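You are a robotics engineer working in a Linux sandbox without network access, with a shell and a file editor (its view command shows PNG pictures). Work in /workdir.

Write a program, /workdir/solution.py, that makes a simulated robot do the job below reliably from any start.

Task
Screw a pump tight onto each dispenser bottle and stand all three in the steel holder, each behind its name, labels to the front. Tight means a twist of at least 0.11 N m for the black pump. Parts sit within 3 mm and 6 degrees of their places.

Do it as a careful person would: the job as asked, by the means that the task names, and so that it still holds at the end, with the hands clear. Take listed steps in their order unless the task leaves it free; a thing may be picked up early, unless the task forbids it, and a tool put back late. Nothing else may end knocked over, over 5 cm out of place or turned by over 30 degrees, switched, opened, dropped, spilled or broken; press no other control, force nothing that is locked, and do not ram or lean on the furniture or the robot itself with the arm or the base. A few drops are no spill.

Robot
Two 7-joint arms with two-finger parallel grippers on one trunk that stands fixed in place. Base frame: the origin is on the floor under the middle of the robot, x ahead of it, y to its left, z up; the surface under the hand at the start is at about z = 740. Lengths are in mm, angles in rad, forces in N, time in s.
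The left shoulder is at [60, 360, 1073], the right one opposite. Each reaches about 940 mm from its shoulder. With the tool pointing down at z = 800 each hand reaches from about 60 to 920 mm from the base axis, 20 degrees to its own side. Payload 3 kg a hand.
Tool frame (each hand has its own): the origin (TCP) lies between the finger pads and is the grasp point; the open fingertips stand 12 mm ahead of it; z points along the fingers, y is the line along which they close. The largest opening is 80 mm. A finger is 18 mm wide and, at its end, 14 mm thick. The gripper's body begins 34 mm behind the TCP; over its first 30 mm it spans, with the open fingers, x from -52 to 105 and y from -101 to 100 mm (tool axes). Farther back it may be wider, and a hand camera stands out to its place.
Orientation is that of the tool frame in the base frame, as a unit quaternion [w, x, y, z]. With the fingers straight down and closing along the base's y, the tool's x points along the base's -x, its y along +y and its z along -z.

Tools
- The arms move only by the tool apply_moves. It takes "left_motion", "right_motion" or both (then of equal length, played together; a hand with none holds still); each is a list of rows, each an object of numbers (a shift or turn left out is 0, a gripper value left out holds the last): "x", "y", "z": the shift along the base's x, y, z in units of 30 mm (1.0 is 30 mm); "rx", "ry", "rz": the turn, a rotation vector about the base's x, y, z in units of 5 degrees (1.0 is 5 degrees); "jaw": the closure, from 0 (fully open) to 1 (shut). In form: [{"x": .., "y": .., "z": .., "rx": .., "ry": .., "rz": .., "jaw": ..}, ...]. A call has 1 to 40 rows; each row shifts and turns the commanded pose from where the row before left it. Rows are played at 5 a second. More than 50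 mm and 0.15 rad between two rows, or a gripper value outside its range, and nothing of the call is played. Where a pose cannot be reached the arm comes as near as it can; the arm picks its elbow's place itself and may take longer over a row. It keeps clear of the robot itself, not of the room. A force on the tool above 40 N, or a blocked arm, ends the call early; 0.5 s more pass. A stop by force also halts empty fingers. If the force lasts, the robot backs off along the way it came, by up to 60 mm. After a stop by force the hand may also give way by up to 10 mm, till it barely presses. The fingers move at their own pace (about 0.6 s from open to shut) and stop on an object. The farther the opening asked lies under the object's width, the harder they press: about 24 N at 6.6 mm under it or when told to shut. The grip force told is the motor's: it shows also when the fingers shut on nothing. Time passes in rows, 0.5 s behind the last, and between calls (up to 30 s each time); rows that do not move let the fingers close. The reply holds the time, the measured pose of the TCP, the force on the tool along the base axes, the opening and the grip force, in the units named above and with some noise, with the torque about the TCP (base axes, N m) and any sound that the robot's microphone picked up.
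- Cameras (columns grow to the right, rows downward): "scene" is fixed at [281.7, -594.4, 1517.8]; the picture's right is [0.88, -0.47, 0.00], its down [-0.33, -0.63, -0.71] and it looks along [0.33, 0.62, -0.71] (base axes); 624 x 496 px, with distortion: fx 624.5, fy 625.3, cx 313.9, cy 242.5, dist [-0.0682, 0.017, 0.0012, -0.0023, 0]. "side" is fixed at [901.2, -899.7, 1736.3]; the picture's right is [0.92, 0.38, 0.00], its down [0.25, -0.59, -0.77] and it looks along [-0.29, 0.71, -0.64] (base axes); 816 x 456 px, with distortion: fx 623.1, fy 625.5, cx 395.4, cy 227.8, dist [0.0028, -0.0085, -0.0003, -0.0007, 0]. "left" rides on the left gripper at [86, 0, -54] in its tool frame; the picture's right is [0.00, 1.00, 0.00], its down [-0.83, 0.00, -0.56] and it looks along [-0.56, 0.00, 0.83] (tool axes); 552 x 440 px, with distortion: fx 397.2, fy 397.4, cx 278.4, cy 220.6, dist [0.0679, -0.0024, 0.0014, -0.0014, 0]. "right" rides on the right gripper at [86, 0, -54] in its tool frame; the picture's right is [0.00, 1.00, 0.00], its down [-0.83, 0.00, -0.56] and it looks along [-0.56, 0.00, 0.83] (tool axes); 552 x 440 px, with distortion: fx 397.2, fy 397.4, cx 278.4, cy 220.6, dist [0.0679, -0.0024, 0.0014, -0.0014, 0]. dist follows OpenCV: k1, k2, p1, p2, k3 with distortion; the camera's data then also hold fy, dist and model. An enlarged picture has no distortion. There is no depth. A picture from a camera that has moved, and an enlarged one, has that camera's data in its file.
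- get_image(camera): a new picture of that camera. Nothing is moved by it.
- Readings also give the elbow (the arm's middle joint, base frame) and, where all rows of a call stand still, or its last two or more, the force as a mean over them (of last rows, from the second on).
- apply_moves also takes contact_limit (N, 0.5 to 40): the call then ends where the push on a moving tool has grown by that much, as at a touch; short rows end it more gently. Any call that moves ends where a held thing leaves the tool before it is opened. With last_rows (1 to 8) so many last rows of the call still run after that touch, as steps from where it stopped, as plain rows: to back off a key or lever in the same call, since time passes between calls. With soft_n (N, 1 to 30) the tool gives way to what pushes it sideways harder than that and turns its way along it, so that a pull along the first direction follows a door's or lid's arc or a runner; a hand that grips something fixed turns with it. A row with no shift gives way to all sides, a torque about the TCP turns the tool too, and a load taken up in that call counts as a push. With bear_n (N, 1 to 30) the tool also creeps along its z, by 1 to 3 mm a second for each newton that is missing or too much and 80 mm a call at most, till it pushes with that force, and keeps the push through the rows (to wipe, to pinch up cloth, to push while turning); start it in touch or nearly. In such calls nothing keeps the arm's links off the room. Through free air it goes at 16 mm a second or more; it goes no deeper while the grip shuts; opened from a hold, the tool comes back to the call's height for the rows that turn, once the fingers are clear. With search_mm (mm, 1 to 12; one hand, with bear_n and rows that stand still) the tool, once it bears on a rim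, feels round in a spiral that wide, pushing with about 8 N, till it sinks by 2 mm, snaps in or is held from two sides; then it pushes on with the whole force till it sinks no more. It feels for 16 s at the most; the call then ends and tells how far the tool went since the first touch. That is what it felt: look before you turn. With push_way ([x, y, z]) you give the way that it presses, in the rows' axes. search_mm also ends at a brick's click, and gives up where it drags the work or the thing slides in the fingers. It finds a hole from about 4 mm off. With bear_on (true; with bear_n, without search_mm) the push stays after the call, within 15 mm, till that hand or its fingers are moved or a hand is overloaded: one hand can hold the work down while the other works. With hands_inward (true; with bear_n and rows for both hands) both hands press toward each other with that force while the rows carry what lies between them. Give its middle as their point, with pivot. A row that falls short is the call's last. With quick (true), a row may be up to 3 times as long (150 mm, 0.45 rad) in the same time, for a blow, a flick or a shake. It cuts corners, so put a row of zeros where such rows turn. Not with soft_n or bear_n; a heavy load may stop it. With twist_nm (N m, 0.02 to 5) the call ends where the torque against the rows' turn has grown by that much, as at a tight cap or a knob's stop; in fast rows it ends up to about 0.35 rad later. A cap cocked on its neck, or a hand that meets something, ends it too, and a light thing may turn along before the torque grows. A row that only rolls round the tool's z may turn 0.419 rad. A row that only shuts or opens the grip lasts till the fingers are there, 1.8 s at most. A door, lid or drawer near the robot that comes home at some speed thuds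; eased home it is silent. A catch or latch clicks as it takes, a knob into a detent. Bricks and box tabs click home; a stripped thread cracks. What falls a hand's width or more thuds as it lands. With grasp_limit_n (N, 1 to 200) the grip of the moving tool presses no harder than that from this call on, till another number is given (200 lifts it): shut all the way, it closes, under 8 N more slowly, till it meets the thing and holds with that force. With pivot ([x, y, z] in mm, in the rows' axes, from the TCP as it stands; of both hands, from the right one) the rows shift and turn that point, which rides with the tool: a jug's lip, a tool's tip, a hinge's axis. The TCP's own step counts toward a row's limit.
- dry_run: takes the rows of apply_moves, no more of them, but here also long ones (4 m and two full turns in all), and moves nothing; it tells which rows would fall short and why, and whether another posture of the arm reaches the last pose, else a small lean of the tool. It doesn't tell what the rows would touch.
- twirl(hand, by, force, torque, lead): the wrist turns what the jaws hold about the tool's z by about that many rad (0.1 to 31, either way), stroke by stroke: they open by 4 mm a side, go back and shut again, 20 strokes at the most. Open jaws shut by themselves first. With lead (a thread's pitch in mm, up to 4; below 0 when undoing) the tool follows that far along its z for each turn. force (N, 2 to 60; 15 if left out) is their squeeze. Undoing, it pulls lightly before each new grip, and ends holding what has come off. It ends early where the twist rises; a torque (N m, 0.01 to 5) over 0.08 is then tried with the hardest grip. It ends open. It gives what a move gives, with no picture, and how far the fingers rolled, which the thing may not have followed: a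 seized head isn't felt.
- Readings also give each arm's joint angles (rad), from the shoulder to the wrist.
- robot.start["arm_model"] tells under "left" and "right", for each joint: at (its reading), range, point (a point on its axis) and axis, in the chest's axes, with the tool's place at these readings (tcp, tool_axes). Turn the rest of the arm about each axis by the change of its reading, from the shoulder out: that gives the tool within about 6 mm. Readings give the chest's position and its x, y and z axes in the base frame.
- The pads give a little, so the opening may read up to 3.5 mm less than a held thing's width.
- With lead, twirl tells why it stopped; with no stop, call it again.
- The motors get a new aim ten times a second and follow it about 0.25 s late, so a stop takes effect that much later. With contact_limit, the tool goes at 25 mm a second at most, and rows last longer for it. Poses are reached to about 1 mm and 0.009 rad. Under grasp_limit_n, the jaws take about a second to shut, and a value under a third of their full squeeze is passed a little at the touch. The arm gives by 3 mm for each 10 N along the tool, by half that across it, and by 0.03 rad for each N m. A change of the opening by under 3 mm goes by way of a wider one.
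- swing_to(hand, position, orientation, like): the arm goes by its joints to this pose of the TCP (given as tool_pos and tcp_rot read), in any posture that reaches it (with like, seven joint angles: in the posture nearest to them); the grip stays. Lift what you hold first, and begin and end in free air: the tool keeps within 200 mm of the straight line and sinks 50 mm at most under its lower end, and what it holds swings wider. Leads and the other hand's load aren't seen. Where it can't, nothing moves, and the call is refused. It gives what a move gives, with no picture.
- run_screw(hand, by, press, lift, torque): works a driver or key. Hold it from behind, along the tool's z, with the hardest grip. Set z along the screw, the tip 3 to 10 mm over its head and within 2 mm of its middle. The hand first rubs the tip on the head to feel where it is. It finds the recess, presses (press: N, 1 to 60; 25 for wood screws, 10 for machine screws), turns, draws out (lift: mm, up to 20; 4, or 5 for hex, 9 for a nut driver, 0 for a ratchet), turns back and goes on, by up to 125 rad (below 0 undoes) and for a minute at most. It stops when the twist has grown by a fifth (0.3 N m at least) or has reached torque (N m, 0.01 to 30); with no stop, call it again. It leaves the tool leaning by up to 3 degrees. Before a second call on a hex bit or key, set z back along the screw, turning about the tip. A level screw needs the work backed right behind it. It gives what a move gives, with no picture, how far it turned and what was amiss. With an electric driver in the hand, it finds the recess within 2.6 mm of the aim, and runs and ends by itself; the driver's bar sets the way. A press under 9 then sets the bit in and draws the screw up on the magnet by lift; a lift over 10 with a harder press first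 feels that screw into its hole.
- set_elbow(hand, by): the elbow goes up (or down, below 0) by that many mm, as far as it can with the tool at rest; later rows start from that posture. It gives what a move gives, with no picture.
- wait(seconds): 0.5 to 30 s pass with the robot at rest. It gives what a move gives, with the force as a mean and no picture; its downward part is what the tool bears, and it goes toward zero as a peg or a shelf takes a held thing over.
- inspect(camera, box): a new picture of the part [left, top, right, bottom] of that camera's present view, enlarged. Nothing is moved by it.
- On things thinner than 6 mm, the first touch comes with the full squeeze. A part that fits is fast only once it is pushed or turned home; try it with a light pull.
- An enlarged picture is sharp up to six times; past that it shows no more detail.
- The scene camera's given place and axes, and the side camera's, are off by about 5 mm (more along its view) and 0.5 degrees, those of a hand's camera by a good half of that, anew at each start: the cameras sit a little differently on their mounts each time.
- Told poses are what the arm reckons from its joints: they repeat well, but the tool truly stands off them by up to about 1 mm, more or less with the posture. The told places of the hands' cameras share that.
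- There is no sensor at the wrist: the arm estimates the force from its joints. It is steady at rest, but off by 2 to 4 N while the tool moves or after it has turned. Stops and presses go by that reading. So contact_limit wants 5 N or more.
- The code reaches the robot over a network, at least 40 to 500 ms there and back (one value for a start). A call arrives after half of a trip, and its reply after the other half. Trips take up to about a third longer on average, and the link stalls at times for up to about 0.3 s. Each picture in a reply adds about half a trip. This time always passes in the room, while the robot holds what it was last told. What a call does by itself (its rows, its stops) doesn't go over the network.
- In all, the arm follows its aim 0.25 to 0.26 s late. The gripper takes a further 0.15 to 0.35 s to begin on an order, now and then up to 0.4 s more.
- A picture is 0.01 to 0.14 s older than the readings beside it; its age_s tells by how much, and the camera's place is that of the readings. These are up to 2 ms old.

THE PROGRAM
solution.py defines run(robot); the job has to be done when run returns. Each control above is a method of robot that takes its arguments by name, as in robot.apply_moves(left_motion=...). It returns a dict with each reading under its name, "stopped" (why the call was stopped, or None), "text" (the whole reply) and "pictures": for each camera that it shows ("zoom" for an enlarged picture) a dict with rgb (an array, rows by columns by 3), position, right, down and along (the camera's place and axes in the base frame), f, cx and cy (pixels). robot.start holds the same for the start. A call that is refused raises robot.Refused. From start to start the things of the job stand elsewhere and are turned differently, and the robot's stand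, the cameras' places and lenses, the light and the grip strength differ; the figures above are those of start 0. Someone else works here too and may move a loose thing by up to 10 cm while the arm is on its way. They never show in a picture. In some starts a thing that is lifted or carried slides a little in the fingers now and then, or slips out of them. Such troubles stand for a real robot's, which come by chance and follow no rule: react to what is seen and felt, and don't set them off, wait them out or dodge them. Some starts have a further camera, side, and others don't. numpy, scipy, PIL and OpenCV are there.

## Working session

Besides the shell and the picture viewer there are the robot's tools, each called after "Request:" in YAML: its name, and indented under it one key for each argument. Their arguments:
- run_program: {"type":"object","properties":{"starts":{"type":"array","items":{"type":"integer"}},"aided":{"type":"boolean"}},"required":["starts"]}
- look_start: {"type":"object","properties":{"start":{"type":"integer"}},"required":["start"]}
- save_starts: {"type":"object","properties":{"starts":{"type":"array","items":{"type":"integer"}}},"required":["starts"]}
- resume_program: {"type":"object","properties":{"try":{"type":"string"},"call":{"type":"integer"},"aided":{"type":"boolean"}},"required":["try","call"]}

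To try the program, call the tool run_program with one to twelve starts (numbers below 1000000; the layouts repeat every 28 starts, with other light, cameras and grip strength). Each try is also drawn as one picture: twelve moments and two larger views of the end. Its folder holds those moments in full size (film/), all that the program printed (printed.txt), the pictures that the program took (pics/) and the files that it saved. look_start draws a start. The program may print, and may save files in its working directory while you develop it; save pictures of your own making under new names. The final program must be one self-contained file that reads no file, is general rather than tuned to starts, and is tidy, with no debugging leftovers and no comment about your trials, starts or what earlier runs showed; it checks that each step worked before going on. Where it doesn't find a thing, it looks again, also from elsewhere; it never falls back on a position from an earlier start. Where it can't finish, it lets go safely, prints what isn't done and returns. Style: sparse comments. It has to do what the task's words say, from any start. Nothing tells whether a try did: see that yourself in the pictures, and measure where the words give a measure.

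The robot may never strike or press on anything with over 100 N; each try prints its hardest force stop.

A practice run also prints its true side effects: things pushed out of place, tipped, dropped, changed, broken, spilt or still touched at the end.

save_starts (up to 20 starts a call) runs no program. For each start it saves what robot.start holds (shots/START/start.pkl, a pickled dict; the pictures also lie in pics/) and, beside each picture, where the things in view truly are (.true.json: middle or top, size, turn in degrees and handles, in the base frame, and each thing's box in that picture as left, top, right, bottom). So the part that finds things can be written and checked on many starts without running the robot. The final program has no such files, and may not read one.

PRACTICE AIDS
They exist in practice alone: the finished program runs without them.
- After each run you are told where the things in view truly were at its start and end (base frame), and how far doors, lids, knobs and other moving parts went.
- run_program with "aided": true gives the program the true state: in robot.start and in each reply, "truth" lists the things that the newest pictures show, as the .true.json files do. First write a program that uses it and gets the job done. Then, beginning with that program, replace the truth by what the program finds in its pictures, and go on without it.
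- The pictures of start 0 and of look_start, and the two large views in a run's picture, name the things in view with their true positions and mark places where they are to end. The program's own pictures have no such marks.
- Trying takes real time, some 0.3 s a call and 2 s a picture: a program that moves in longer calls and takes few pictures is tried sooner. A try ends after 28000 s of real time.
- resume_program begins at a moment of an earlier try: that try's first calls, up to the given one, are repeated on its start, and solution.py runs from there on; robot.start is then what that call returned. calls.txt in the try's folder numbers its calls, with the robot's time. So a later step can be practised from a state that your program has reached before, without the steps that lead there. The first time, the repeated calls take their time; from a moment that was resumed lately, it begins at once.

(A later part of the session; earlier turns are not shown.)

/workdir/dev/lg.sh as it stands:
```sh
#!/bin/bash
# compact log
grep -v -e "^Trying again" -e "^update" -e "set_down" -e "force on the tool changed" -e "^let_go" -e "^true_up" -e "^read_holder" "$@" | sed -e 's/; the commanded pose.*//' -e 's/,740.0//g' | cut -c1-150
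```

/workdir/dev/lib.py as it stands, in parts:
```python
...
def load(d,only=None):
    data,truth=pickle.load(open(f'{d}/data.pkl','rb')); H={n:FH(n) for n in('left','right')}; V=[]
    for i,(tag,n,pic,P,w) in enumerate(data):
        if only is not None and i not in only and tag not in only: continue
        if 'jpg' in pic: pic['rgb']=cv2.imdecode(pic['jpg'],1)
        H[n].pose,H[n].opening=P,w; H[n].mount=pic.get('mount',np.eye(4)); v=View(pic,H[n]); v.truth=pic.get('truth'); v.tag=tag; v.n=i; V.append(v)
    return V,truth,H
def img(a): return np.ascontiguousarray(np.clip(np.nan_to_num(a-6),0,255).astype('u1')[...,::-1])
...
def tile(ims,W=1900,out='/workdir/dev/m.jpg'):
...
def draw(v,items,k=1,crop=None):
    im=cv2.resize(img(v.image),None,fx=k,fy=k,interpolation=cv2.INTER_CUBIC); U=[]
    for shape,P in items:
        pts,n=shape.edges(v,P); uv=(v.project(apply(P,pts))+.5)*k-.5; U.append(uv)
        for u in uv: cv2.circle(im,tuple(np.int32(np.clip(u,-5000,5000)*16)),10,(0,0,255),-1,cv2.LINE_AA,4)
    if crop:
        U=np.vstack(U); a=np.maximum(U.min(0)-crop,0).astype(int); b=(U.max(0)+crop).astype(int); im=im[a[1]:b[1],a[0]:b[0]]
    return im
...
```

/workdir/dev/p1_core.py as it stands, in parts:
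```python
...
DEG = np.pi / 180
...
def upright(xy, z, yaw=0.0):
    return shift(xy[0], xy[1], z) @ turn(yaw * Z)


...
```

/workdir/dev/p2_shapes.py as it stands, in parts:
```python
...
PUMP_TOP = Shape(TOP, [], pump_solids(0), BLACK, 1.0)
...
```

```bash
cd /workdir; for s in 5 13; do echo "=== $s"; bash dev/lg.sh -a runs/024_start$s/log.txt | grep -av " off #" | grep -a -e "feed" -e stroke -e '^!!' -e '^[a-z]' -e "check_grip" -e stopped| cut -c1-170; done
```

```text
=== 5
bring_to_work #61 v28 shampoo(598.0,211.5 14.9)
 check_grip=> #69 v29 grip(-0.5,0.2,121.8 -150.1 t0.5) shampoo(596.9,211.5,789.4 14.9 t0.7) 0.74 w51.6 TRUE[598, 211, 866] 74 t0 
 check_grip=> #73 v30 grip(-0.8,0.5,120.9 -149.7 t1.1) shampoo(486.1,-41.1,791.2 -0.2 t1.2) 0.72 w51.6 TRUE[486, -42, 867] 60 t0 
 feed=> #77 (487.1,-41.0,740.7 0.2) for (486.7,-41.4 -0.0) 
fit_pump #115 v47 shampoo(488.7,-42.7 20.5) G(z59 yaw6 lean90)
  check_grip=> #142 v54 grip(0.6,0.2,14.2 -60.0 t0.4) pump(615.0,-231.0,1021.3 -58.5 t0.5) 0.80 w30.3 TRUE[606, -236, 980] -58 t0 
  check_grip=> #146 v55 grip(0.1,0.6,14.0 -59.9 t0.6) pump(486.5,-43.2,1036.9 59.6 t0.3) 0.77 w30.3 TRUE[497, -48, 995] 60 t1 
  check_grip=> #149 v56 grip(0.4,0.6,14.3 -59.9) pump(487.7,-43.3,991.3 59.9 t0.8) 0.26 w30.3 TRUE[498, -48, 950] 60 t1 
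 feed=> #155 (487.6,-43.6,884.2 59.5) for (487.2,-43.4,883.3 59.7) 
 stroke=> #159 0.00 242 z896.5 gf33.5 -0.18/30.3 -0.28/30.3 -0.28/30.3 -0.28/46.3 
 stroke=> #173 0.11 398 z896.7 gf33.8 -0.26/30.4 -0.23/30.4 -0.23/30.4 -0.35/46.4 
!! #185 v61 sup 0.86 the right hand did not get through: it fell short
fit_pump #229 v77 shampoo*(489.0,-43.9 -126.9) G(z59 yaw6 lean90)
 stroke=> #261 0.65 606 z889.4 gf33.9 -0.27/30.3 0.36/30.6 0.36/30.6 -0.28/45.6 
stand #305 v101 shampoo*(488.5,-44.5 57.2)
 check_grip=> #324 v106 grip(-1.1,-0.9,153.2 -90.1 t1.0) shampoo*(486.1,-41.9,789.4 57.9 t0.8) 0.85 w30.4 TRUE[486, -43, 866] 59 t0 
 check_grip=> #328 v107 grip(-0.1,-1.7,153.7 -89.8 t0.7) shampoo*(681.6,101.6,809.3 -114.9 t0.5) 0.82 w30.4 TRUE[682, 101, 886] -113 t1 
 feed=> #343 (681.6,99.9,746.5 -114.1 t0.3) for (681.1,100.7,747.0 -114.3) 
stand #385 v127 shampoo*(682.5,100.5,747.0 -110.5)
 check_grip=> #397 v128 grip(-0.2,0.6,154.3 -89.7 t0.7) shampoo*(681.9,100.9,808.0 -129.1 t0.5) 0.90 w30.9 TRUE[682, 101, 885] -112 t0 
 check_grip=> #399 v129 grip(-0.0,0.7,154.6 -89.8 t0.8) shampoo*(682.6,98.8,808.6 -114.5 t0.3) 0.90 w30.9 TRUE[684, 99, 886] -98 t1 
 feed=> #409 (681.3,100.6,746.0 -114.1) for (681.1,100.6,747.0 -114.3) 
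stand #451 v149 shampoo*(681.9,100.6,747.0 -97.1)
 check_grip=> #461 v150 grip(-0.5,0.6,154.1 -89.8 t0.4) shampoo*(681.2,100.7,808.1 -105.0) 0.92 w30.7 TRUE[682, 101, 884] -97 t0 
 check_grip=> #463 v151 grip(-0.5,0.6,154.5 -89.7 t0.9) shampoo*(681.1,100.6,808.7 -114.2 t0.4) 0.88 w30.7 TRUE[682, 100, 885] -107 t0 
 feed=> #475 (680.5,100.5,746.7 -114.7 t0.3) for (681.1,100.5,747.0 -114.3) 
stand #517 v171 shampoo*(680.4,100.8,747.0 -104.5)
 check_grip=> #529 v172 grip(0.8,-0.8,153.9 89.9 t0.5) shampoo*(679.9,102.1,808.1 -105.7 t0.4) 0.94 w30.4 TRUE[680, 102, 885] -107 t0 
 check_grip=> #531 v173 grip(0.9,-0.8,154.1 89.8 t0.6) shampoo*(682.6,99.3,809.3 -114.2) 0.93 w30.4 TRUE[683, 99, 886] -115 t0 
 feed=> #540 (681.0,100.8,746.3 -114.2) for (680.2,100.7,747.0 -114.2) 
bring_to_work #582 v193 conditi(648.0,302.7 -17.1)
 check_grip=> #593 v194 grip(-0.8,1.1,122.1 29.8 t1.0) conditi(645.8,301.9,788.8 -17.1 t0.6) 0.20 w51.6 TRUE[646, 302, 866] -116 t0 
 check_grip=> #597 v195 grip(-3.1,-0.2,132.5 30.2 t2.3) conditi(509.9,-40.3,779.9 -0.5 t1.7) 0.23 w51.4 TRUE[513, -41, 866] -102 t1 
 feed=> #608 (512.5,-41.1,737.4 0.2) for (513.3,-41.4 0.0) 
fit_pump #646 v212 conditi(516.3,-41.0 -0.3) G(z59 yaw-6 lean90)
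  check_grip=> #680 v219 grip(0.8,-0.4,15.1 -89.9 t0.3) pump(639.3,-291.7,1021.4 -83.6) 0.79 w30.3 TRUE[628, -292, 980] -83 t0 
  check_grip=> #684 v220 grip(0.4,-0.9,14.8 -90.0 t0.4) pump(515.3,-42.3,1036.6 -103.6 t0.3) 0.80 w30.3 TRUE[504, -39, 995] -103 t1 
  check_grip=> #687 v221 grip(0.6,-0.7,15.1 -90.0 t0.5) pump(514.6,-41.3,991.1 -103.5 t0.5) 0.77 w30.2 TRUE[504, -38, 950] -103 t1 
 feed=> #694 (514.3,-41.8,883.7 -103.5) for (514.6,-41.8,883.3 -103.5) 
 stroke=> #697 -0.02 50 z898.3 gf33.6 -0.24/30.3 -0.24/30.3 -0.22/46.3 
 stroke=> #709 0.08 227 z896.3 gf34.0 -0.35/30.4 -0.35/30.4 -0.35/30.4 -0.43/46.4 
 stroke=> #720 0.09 411 z894.5 gf34.2 -0.28/30.3 -0.34/30.3 -0.34/30.3 -0.43/46.3 
 stroke=> #734 -0.02 594 z894.4 gf34.0 -0.22/30.4 -0.29/30.4 -0.29/30.4 -0.27/46.4 
 stroke=> #751 0.54 726 z893.5 gf34.2 -0.10/30.4 -0.09/30.4 -0.06/30.4 -0.09/30.4 -0.12/30.4 -0.04/30.4 0.24/30.6 0.24/30.6 -0.30/45.6 
stand #795 v247 conditi*(512.0,-54.1 -98.4)
 check_grip=> #812 v252 grip(-0.3,-0.4,153.6 89.7 t0.3) conditi*(510.3,-52.6,790.0 -97.9 t0.3) 0.70 w30.4 TRUE[510, -52, 866] -96 t0 
 check_grip=> #815 v253 grip(-0.8,-0.6,154.3 89.7 t0.7) conditi*(646.6,26.4,808.6 -115.2 t0.5) 0.78 w30.4 TRUE[647, 26, 885] -113 t0 
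 feed=> #822 (645.9,25.6,746.6 -115.0) for (645.7,26.7,747.0 -115.1) 
!! #864 v273 sup 0.28 no pump was found
!! #902 v289 sup 0.21 no pump was found
!! #940 v305 sup 0.32 no pump was found
!! #978 v321 sup 0.20 no pump was found
!! #1016 v337 sup 0.18 no pump was found
!! #1054 v353 sup 0.19 no pump was found
=== 13
bring_to_work #40 v19 shampoo(458.7,239.0 24.6)
 check_grip=> #51 v20 grip(-0.5,0.5,121.0 179.6 t0.4) shampoo(458.2,239.9,790.1 24.8 t0.4) 0.73 w51.4 TRUE[459, 239, 866] 141 t0 
 check_grip=> #55 v21 grip(-1.4,0.5,122.6 179.5 t0.3) shampoo(460.8,-69.2,789.5 150.2) 0.74 w51.4 TRUE[462, -70, 867] -94 t0 
 feed=> #64 (460.7,-69.5,738.7 150.2) for (460.0,-69.0 150.0) 
fit_pump #84 v30 shampoo(461.2,-69.6 149.0) G(z59 yaw-6 lean90)
  check_grip=> #116 v37 grip(0.5,-0.8,15.2 -120.0 t0.3) pump(537.2,-201.3,1020.6 -67.4 t0.3) 0.72 w30.3 TRUE[527, -205, 980] -68 t0 
  check_grip=> #119 v38 grip(0.4,-0.7,15.1 -119.9 t0.3) pump(460.9,-69.2,1037.0 -94.2) 0.78 w30.3 TRUE[450, -68, 996] -94 t0 
  check_grip=> #122 v39 grip(0.6,-0.7,15.0 -119.9 t0.4) pump(460.8,-69.4,991.5 -94.2) 0.78 w30.3 TRUE[450, -68, 950] -94 t0 
 feed=> #131 (461.1,-70.6,883.8 -94.3) for (460.9,-70.1,883.3 -94.3) 
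 stroke=> #134 0.10 30 z898.6 gf29.1 0.10/30.3 0.10/30.3 0.00/46.3 
 stroke=> #147 -0.03 239 z896.4 gf28.9 0.11/30.4 0.28/30.4 0.28/30.4 0.30/46.4 
!! #150 v43 sup 0.86 the right hand did not get through: it fell short
fit_pump #175 v51 shampoo*(461.7,-70.3 25.0) G(z59 yaw-6 lean90)
 stroke=> #207 -0.05 430 z895.5 gf28.5 0.03/30.9 -0.01/30.9 -0.01/30.9 0.04/45.9 
 stroke=> #221 -0.04 617 z893.5 gf29.5 0.12/30.9 0.04/30.9 0.04/30.9 0.08/45.9 
 stroke=> #241 0.41 732 z893.6 gf28.8 0.01/30.4 0.19/30.4 0.16/30.4 0.18/30.4 0.15/30.4 0.17/30.4 0.24/30.7 0.33/30.9 0.33/30.9 -0.08/45.9 
stand #266 v71 shampoo*(461.2,-70.2 -94.7)
 check_grip=> #287 v76 grip(0.2,0.9,151.3 -89.9 t0.5) shampoo*(460.5,-70.3,791.6 -92.1 t0.3) 0.92 w30.6 TRUE[461, -71, 866] -95 t0 
 check_grip=> #290 v77 grip(-1.1,2.3,153.1 -90.2 t0.8) shampoo*(560.3,-47.1,808.3 87.9 t0.6) 0.91 w30.6 TRUE[561, -47, 885] 84 t0 
 feed=> #299 (558.4,-42.3,746.6 88.3) for (558.7,-42.8,747.0 88.0) 
stand #324 v89 shampoo*(559.6,-44.2,747.0 87.6)
 check_grip=> #334 v90 grip(0.0,-0.6,154.0 -89.9 t0.4) shampoo*(559.4,-42.9,807.7 87.8 t0.5) 0.92 w30.6 TRUE[560, -43, 884] 86 t0 
 feed=> #344 (558.8,-42.3,746.7 87.8) for (559.0,-42.7,747.0 88.0) 
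stand #369 v102 shampoo*(558.7,-44.2,747.0 87.6)
 check_grip=> #381 v103 grip(1.9,-0.4,153.2 -89.8 t1.1) shampoo*(560.3,-43.5,809.2 87.3 t1.0) 0.91 w30.6 TRUE[560, -44, 885] 86 t1 
 feed=> #393 (559.5,-42.9,747.3 88.3) for (559.0,-42.7,747.0 88.0) 
bring_to_work #418 v115 conditi(678.3,350.0 64.6)
 check_grip=> #427 v116 grip(-4.9,1.6,134.7 30.0 t2.5) conditi(678.3,345.4,777.3 64.6 t2.6) 0.22 w51.5 TRUE[678, 350, 866] -126 t1 
 check_grip=> #432 v117 grip(-0.3,0.5,134.0 30.0 t0.9) conditi(427.5,-68.3,789.4 119.9 t1.8) 0.20 w51.5 TRUE[431, -69, 878] -71 t2 
 feed=> #439 (433.0,-69.4,737.6 119.9 t0.3) for (433.3,-69.0 120.0) 
fit_pump #459 v126 conditi(433.9,-68.8 120.8) G(z59 yaw6 lean90)
  check_grip=> #490 v133 grip(0.5,-0.6,15.3 -89.9 t0.6) pump(551.3,-265.0,1020.6 -92.8 t0.4) 0.83 w30.4 TRUE[540, -265, 979] -93 t0 
  check_grip=> #494 v134 grip(0.7,-0.4,15.7 -89.8 t0.6) pump(433.5,-69.0,1036.6 -72.0 t0.3) 0.84 w30.4 TRUE[423, -72, 995] -72 t0 
  check_grip=> #497 v135 grip(0.9,-0.3,16.1 -89.8 t0.6) pump(433.7,-69.0,991.7 -72.0) 0.81 w30.4 TRUE[423, -73, 951] -72 t0 
 feed=> #509 (433.4,-68.3,883.6 -72.2 t0.5) for (433.3,-68.6,883.3 -72.0) 
 stroke=> #512 -0.07 81 z898.9 gf28.8 -0.04/30.4 -0.04/30.4 0.03/46.4 
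 stroke=> #525 0.01 261 z896.1 gf29.4 -0.11/30.4 0.03/30.4 0.03/30.4 0.01/46.4 
!! #528 v139 sup 0.86 the right hand did not get through: it fell short
fit_pump #553 v147 conditi*(433.9,-69.1 26.9) G(z59 yaw18 lean90)
 stroke=> #584 0.13 442 z895.1 gf29.8 0.36/30.3 0.45/30.3 0.45/30.3 0.33/46.3 
 stroke=> #598 -0.11 623 z893.3 gf29.2 0.14/30.4 0.28/30.4 0.28/30.4 0.40/46.4 
 stroke=> #616 0.29 720 z893.0 gf29.0 0.06/30.3 0.21/30.3 0.13/30.3 0.33/30.3 0.32/30.3 0.44/30.3 0.44/30.3 0.15/46.3 
stand #641 v167 conditi*(433.6,-69.2 -72.2)
 check_grip=> #662 v172 grip(-0.4,-1.1,153.0 -89.9 t0.3) conditi*(433.0,-69.4,790.0 -72.8) 0.95 w30.4 TRUE[434, -69, 866] -71 t0 
 check_grip=> #665 v173 grip(-1.2,-0.9,154.1 -90.0 t0.7) conditi*(560.3,37.7,808.1 88.8 t0.8) 0.25 w30.4 TRUE[560, 37, 885] 90 t0 
 feed=> #679 (561.9,38.4,746.5 88.8) for (561.2,38.4,747.0 88.7) 
hang_up #702 v185 pump(620.1,-414.4,754.1 75.3 t89.7)
 check_grip=> #715 v186 grip(-3.1,0.8,20.0 -28.4 t51.0) pump(621.5,-414.8,789.4 23.4 t65.1) 0.16 w30.8 TRUE[579, -413, 802] 73 t90 
 check_grip=> #719 v187 grip(-0.4,0.2,21.5 -27.5 t44.8) pump(563.9,-325.2,1021.2 124.7 t6.3) 0.75 w30.8 TRUE[581, -354, 988] 126 t25 
 check_grip=> #721 v188 grip(-0.7,0.2,22.0 -27.5 t44.7) pump(564.7,-328.2,1020.7 123.0 t0.6) 0.75 w30.8 TRUE[582, -361, 991] 126 t31 
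 feed=> #733 (564.1,-328.3,876.7 123.5 t0.4) for (564.4,-329.0,875.0 123.2) 
bring_to_work #755 v198 shower (427.0,412.8 84.5)
 check_grip=> #762 v199 grip(-0.1,1.4,122.8 149.8 t0.5) shower (425.7,413.0,788.6 84.7) 0.72 w51.5 TRUE[426, 413, 866] -174 t0 
 check_grip=> #767 v200 grip(0.5,0.8,121.4 149.9 t0.5) shower (460.0,-42.9,791.5 59.7 t0.6) 0.71 w51.5 TRUE[460, -42, 867] 161 t0 
 feed=> #778 (460.9,-41.0,740.5 60.1) for (460.0,-41.4 60.0) 
fit_pump #799 v209 shower (461.4,-41.1 27.8) G(z59 yaw18 lean90)
  check_grip=> #828 v216 grip(9.1,0.4,15.7 90.7 t27.8) pump(564.5,-335.9,1020.5 174.4 t27.6) 0.40 w30.6 TRUE[571, -386, 1029] 174 t89 
  check_grip=> #832 v217 grip(9.2,0.7,15.7 90.9 t27.5) pump(460.6,-39.6,1037.0 161.0 t0.4) 0.26 w30.6 TRUE[456, -89, 1022] 119 t61 
  check_grip=> #835 v218 grip(9.3,0.5,15.9 90.9 t28.0) pump(460.9,-40.4,991.9 160.9 t0.6) 0.28 w30.6 TRUE[457, -90, 978] 119 t61 
!! #845 v220 sup 0.26 the pump does not sit right in the fingers
      #854 t=1522.5 apply_moves stopped: None ['heard: thud']
hang_up #874 v228 pump(482.1,136.9,753.9 12.8 t89.4)
  check_grip=> #883 v229 grip(36.2,0.3,16.4 -44.8 t71.0) pump(481.2,136.8,804.9 13.7 t90.0) 0.36 w4.5 TRUE[482, 178, 802] 14 t90 
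  check_grip=> #887 v230 grip(36.9,0.0,16.3 -46.6 t71.1) pump(446.0,316.4,806.1 -90.3 t89.9) 0.71 w4.5 TRUE[487, 306, 803] -90 t90 
  feed=> #890 (446.9,317.1,755.1 -89.9 t90.0) for (446.7,317.2,755.6 -90.0 t90.0) 
hang_up #912 v239 pump(447.4,314.8,756.0 89.6 t89.9)
 check_grip=> #923 v240 grip(5.4,0.3,15.8 -86.9 t86.3) pump(442.8,315.7,794.1 97.1 t80.9) 0.52 w30.7 TRUE[487, 305, 802] -89 t90 
!! #923 v241 sup 0.52 there is no free way for the right hand
hang_up #948 v249 pump(447.4,314.2,755.9 90.2 t89.8)
 check_grip=> #960 v250 grip(3.5,1.2,17.2 -81.0 t77.5) pump(441.0,314.9,792.1 90.0 t89.8) 0.53 w30.8 TRUE[487, 305, 802] -89 t90 
!! #960 v251 sup 0.53 there is no free way for the right hand
hang_up #985 v259 pump(447.4,314.5,756.3 90.1 t89.7)
 check_grip=> #998 v260 grip(4.2,1.1,16.8 -77.5 t76.4) pump(441.5,314.7,792.0 89.6 t89.7) 0.52 w30.8 TRUE[487, 305, 802] -89 t90 
!! #998 v261 sup 0.52 there is no free way for the right hand
hang_up #1023 v269 pump(447.4,314.1,756.3 90.0 t90.0)
 check_grip=> #1034 v270 grip(2.7,1.1,16.8 -79.1 t75.9) pump(440.2,314.4,791.6 89.3 t89.3) 0.52 w30.8 TRUE[487, 305, 801] -89 t90 
!! #1034 v271 sup 0.52 there is no free way for the right hand
```

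```bash
cd /workdir; bash dev/lg.sh -a runs/024_start1/log.txt | sed -n 12,24p; echo; echo == 2; bash dev/lg.sh -a runs/024_start2/log.txt | grep -av " off #" | sed -n '/#400/,$p' | head -50;  bash dev/lg.sh -a runs/024_start2/log.txt | grep -a "off #40[0-9]"
```

```text
 steady #86 v34 shampoo(488.5,41.8 3.4) G(z59 yaw-66 lean90)
  sight=> v34 shampoo(488.7,40.4 3.4) 0.91 TRUE[488, 41, 816] -6 t0 
  sight=> v35 shampoo(490.0,42.5 3.4) 0.96 TRUE[490, 42, 816] -6 t0 
 fetch_pump #99 v36 (490.0,42.5,883.3 -6.3)
  plan=> [R,G(z16 yaw-90 lean0),(490.0,42.5,943.3 -6.3)] 
  sight=> v36 pump(406.8,-107.7,875.0 3.9) 0.78 TRUE[396, -111, 834] -77 t0 
!! #107 v37 sup 0.78 the fingers met something at the pump
fit_pump #131 v45 shampoo(490.6,41.3 21.2) G(z59 yaw-66 lean90)
 look_round=> v45 shampoo(489.8,42.3 21.2) 0.93 TRUE[490, 42, 816] -6 t0 mount [-1.03 -1.94  1.6 ] 
  label -6.3 rel -27.5
 steady #139 v49 shampoo(489.8,42.3 21.2) G(z59 yaw-66 lean90)
  sight=> v49 shampoo(489.9,40.9 21.2) 0.92 TRUE[490, 42, 816] -6 t0 
      off #146 left [0.7  0.28 1.11] [-0.   -0.    1.93] [0.26 0.68 0.08 2.4  2.31 1.5  0.  ]

== 2
!! #400 v109 sup 0.86 the right hand did not get through: it fell short
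      #405 t=770.8 swing_to stopped: None ['heard: thud, thud']
bring_to_work #424 v117 conditi*(594.9,332.7,768.2 -90.3 t89.8)
 plan=> [L,G(z89 yaw0 lean75),(540.0,206.9 -90.0)] 
 sight=> v117 conditi*(593.7,333.2,767.5 -90.5 t89.9) 0.87 TRUE[669, 333, 766] -91 t90 
 check_grip=> #433 v118 grip(-55.0,-1.2,82.9 98.2 t54.1) conditi*(608.5,334.8,754.9 -95.8 t69.1) 0.41 w51.2 TRUE[670, 332, 816] -91 t90 
 check_grip=> #437 v119 grip(-54.3,-3.5,83.9 98.4 t53.9) conditi*(542.7,205.3,790.5 166.8 t1.0) 0.18 w51.2 TRUE[539, 241, 869] -140 t21 
 feed=> #448 (540.2,207.1,741.0 165.6 t0.4) for (540.0,206.9 165.7) 
      #449 t=868.6 apply_moves stopped: None ['heard: thud']
bring_to_work #469 v128 conditi*(490.8,298.3,768.0 162.0 t89.9)
 plan=> [L,G(z88 yaw0 lean90),(513.3,179.3 -120.0)] 
 sight=> v128 conditi*(489.3,298.5,767.8 161.9 t89.7) 0.87 TRUE[466, 227, 766] -18 t90 
!! #479 v130 sup 0.17 the conditioner does not sit right in the fingers
bring_to_work #503 v138 conditi*(504.2,294.2,766.8 162.2 t89.9)
 plan=> [L,G(z88 yaw0 lean90),(513.3,179.3 -120.0)] 
 sight=> v138 conditi*(502.5,294.5,768.0 162.3 t89.6) 0.88 TRUE[480, 223, 766] -18 t90 
!! #515 v140 sup 0.16 the conditioner does not sit right in the fingers
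bring_to_work #539 v148 shower (436.3,312.0,765.1 79.0 t88.9)
 plan=> [R,G(z89 yaw0 lean75),(620.0,179.3 0.0)] 
 sight=> v148 shower (438.7,310.4,765.4 78.5 t88.6) 0.75 TRUE[362, 331, 766] 76 t90 
 check_grip=> #551 v149 grip(-82.5,1.0,23.9 62.6 t76.4) shower (435.9,311.9,816.8 75.3 t89.8) 0.24 w51.3 TRUE[361, 331, 816] 76 t90 
bring_to_work #578 v158 shower (436.3,311.7,765.2 -107.2 t89.3)
 plan=> [R,G(z89 yaw0 lean75),(620.0,179.3 0.0)] 
 sight=> v158 shower (439.0,310.3,765.4 -110.7 t88.6) 0.77 TRUE[362, 330, 766] 76 t90 
 check_grip=> #590 v159 grip(-83.1,0.2,23.6 -43.8 t76.6) shower (437.0,310.2,817.0 -103.5 t89.7) 0.27 w51.3 TRUE[363, 330, 816] 75 t90 
bring_to_work #617 v168 shower (437.0,311.5,765.9 -158.0 t89.5)
 plan=> [R,G(z89 yaw0 lean75),(620.0,179.3 0.0)] 
 sight=> v168 shower (436.5,310.9,766.7 75.6 t90.0) 0.89 TRUE[363, 330, 766] 75 t90 
 check_grip=> #629 v169 grip(-86.4,0.4,25.6 3.2 t75.6) shower (436.9,311.0,817.6 42.4 t89.6) 0.31 w51.5 TRUE[362, 330, 816] 75 t90 
Not done: the conditioner bottle has no tight pump and is not in the holder.
Not done: the shower gel bottle has no tight pump and is not in the holder.
      off #400 right [-0.65 -0.5  -6.87] [-0.26 -0.02  0.22] [ 0.55  0.81  0.48  1.25 -0.37  1.18 -1.31]
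```

```bash
cd /workdir; cat dev/lib.py; grep -a "^update" runs/024_start2/log.txt | sed -n '7,$p' | cut -c1-30,110-300
```

```text
import pickle,glob,os,sys,time
for f in sorted(glob.glob('/workdir/dev/p[0-9]_*.py')): exec(compile(open(f).read(),f,'exec'))
np.set_printoptions(precision=2,suppress=True,linewidth=200)
class FH:
    def __init__(s,n): s.name=n; s.mount=np.eye(4)
def load(d,only=None):
    data,truth=pickle.load(open(f'{d}/data.pkl','rb')); H={n:FH(n) for n in('left','right')}; V=[]
    for i,(tag,n,pic,P,w) in enumerate(data):
        if only is not None and i not in only and tag not in only: continue
        if 'jpg' in pic: pic['rgb']=cv2.imdecode(pic['jpg'],1)
        H[n].pose,H[n].opening=P,w; H[n].mount=pic.get('mount',np.eye(4)); v=View(pic,H[n]); v.truth=pic.get('truth'); v.tag=tag; v.n=i; V.append(v)
    return V,truth,H
def img(a): return np.ascontiguousarray(np.clip(np.nan_to_num(a-6),0,255).astype('u1')[...,::-1])
def tt(truth,n): return [t for t in truth if n in t['name']]
def plane(v,Tm,xs,ys,res,grid=10):
    a,b=np.meshgrid(np.arange(*xs,res),np.arange(*ys,res)); im=img(v.colours(apply(Tm,np.stack([a,b,0*a],-1)))); o=im.copy()
    if grid:
        for g in range(xs[0],xs[1],grid): x=int((g-xs[0])/res); cv2.line(o,(x,0),(x,2000),(0,255,255),1); cv2.putText(im,str(g),(x,10),0,.33,(0,0,255))
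        for g in range(ys[0],ys[1],grid): x=int((g-ys[0])/res); cv2.line(o,(0,x),(2000,x),(0,255,255),1); cv2.putText(im,str(g),(0,x),0,.33,(0,0,255))
    return cv2.addWeighted(im,.8,o,.2,0)
def tile(ims,W=1900,out='/workdir/dev/m.jpg'):
    rows=[[]]
    for i in ims:
        if sum(j.shape[1] for j in rows[-1])+i.shape[1]>W: rows.append([])
        rows[-1].append(i)
    R=[]
    W=max(sum(j.shape[1] for j in r) for r in rows)
    for r in rows:
        c=np.zeros((max(i.shape[0] for i in r),W,3),'u1'); x=0
        for i in r: c[:i.shape[0],x:x+i.shape[1]]=i; x+=i.shape[1]
        R.append(c)
    cv2.imwrite(out,np.vstack(R),[cv2.IMWRITE_JPEG_QUALITY,92])

def draw(v,items,k=1,crop=None):
    im=cv2.resize(img(v.image),None,fx=k,fy=k,interpolation=cv2.INTER_CUBIC); U=[]
    for shape,P in items:
        pts,n=shape.edges(v,P); uv=(v.project(apply(P,pts))+.5)*k-.5; U.append(uv)
        for u in uv: cv2.circle(im,tuple(np.int32(np.clip(u,-5000,5000)*16)),10,(0,0,255),-1,cv2.LINE_AA,4)
    if crop:
        U=np.vstack(U); a=np.maximum(U.min(0)-crop,0).astype(int); b=(U.max(0)+crop).astype(int); im=im[a[1]:b[1],a[0]:b[0]]
    return im
def tpose(t):
    if 'pump' in t['name']: return upright(t['centre'],875,t['yaw']*DEG)@shift(y=11)
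    if 'leaf' in t['name']: return upright(t['centre'],740,t['yaw']*DEG)@shift(y=-96)
    return upright(t['centre'],740,t['yaw']*DEG)
def err(a,b): s,r=difference(a,b); return np.r_[s,r/DEG]
def calib(V,tr):
    return fit(HOLDER,tpose(tt(tr,'holder')[0]),[v for v in V if v.tag in('holder','survey')],STANDING,(8,6,4,3,2,1.5,1,1),True)
update=> v109-116 holder(532.2 shampoo*(491.3,-62.9,747.0 59.8) conditi*(594.9,332.7,768.2 -90.3 t89.8) shower (436.3,312.0,766.8 92.1 t88.8) pump(420.8,-342.1,757.2 -5.1 t86.1) 20s
update=> v120-127 holder(532.4 shampoo*(491.2,-62.8,747.0 59.3) conditi*(490.8,298.3,768.0 162.0 t89.9) shower (436.1,311.6,766.5 78.8 t89.4) pump(420.6,-342.0,757.4 -4.3 t85.6) 18s
update=> v130-137 holder(532.4 shampoo*(491.1,-62.6,747.0 59.3) conditi*(504.2,294.2,766.8 162.2 t89.9) shower (436.0,312.0,765.5 78.4 t89.1) pump(420.5,-342.1,756.9 -4.9 t85.5) 19s
update=> v140-147 holder(532.4 shampoo*(491.2,-62.6,747.0 59.5) conditi*(504.5,293.9,768.1 162.5 t89.7) shower (436.3,312.0,765.1 79.0 t88.9) pump(420.8,-341.9,758.3 -5.2 t87.6) 
update=> v150-157 holder(532.3 shampoo*(491.2,-62.4,747.0 58.7) conditi*(504.5,294.1,767.3 162.3 t89.8) shower (436.3,311.7,765.2 -107.2 t89.3) pump(420.8,-342.1,758.4 -5.0 t87.0) 20s
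update=> v160-167 holder(532.4 shampoo*(491.0,-62.4,747.0 59.2) conditi*(504.5,294.1,767.3 162.4 t89.8) shower (437.0,311.5,765.9 -158.0 t89.5) pump(420.6,-341.7,758.3 -5.2 t86.3) 21s
```

```bash
cd /workdir; bash dev/lg.sh -a runs/024_start2/log.txt | grep -av " off #" | sed -n '/^fit_pump #3[3-9]/,/#400/p' | head -8; sed -n 398,407p runs/024_start2/calls.txt; cd dev; cat > v.py <<'E'
from lib import *
V,_,H=load('/workdir/runs/024_start1',[26,27,28,29,36])
P=[upright((406.8,-107.7),875,3.9*DEG)]
ims=[draw(v,[(PUMP_TOP,P[0])],2,90) for v in V[:4]]+[draw(V[4],[(PUMP_TOP,P[0])])]
V,_,H=load('/workdir/runs/024_start5',[261,262,269,270])
ims+=[img(v.image) for v in V]
tile([i for i in ims if i.size],1700)
E
python v.py
```

```text
fit_pump #352 v98 conditi(541.2,210.0 66.3) G(z59 yaw222 lean90)
 look_round=> v98 conditi(540.2,211.0 66.3) 0.90 TRUE[540, 211, 816] 150 t0 mount [ 0.05  1.75 -1.77] 
  label 147.8 rel 81.5
 steady #360 v102 conditi(540.2,211.0 66.3) G(z59 yaw222 lean90)
  sight=> v102 conditi(540.2,211.3 66.3) 0.93 TRUE[540, 211, 816] 150 t0 
  sight=> v103 conditi(540.0,211.2 66.3) 0.91 TRUE[540, 211, 816] 150 t0 
 fetch_pump #373 v104 (540.0,211.2,883.3 147.8)
  plan=> [R,G(z16 yaw90 lean0),(540.0,211.2,943.3 147.8)] 
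398 753.9 s apply_moves
399 754.1 s inspect
400 759.9 s apply_moves
401 761.3 s apply_moves
402 764.2 s swing_to
403 765.4 s apply_moves
404 767.9 s apply_moves
405 770.8 s swing_to
406 772.9 s swing_to
407 773.1 s get_image
```

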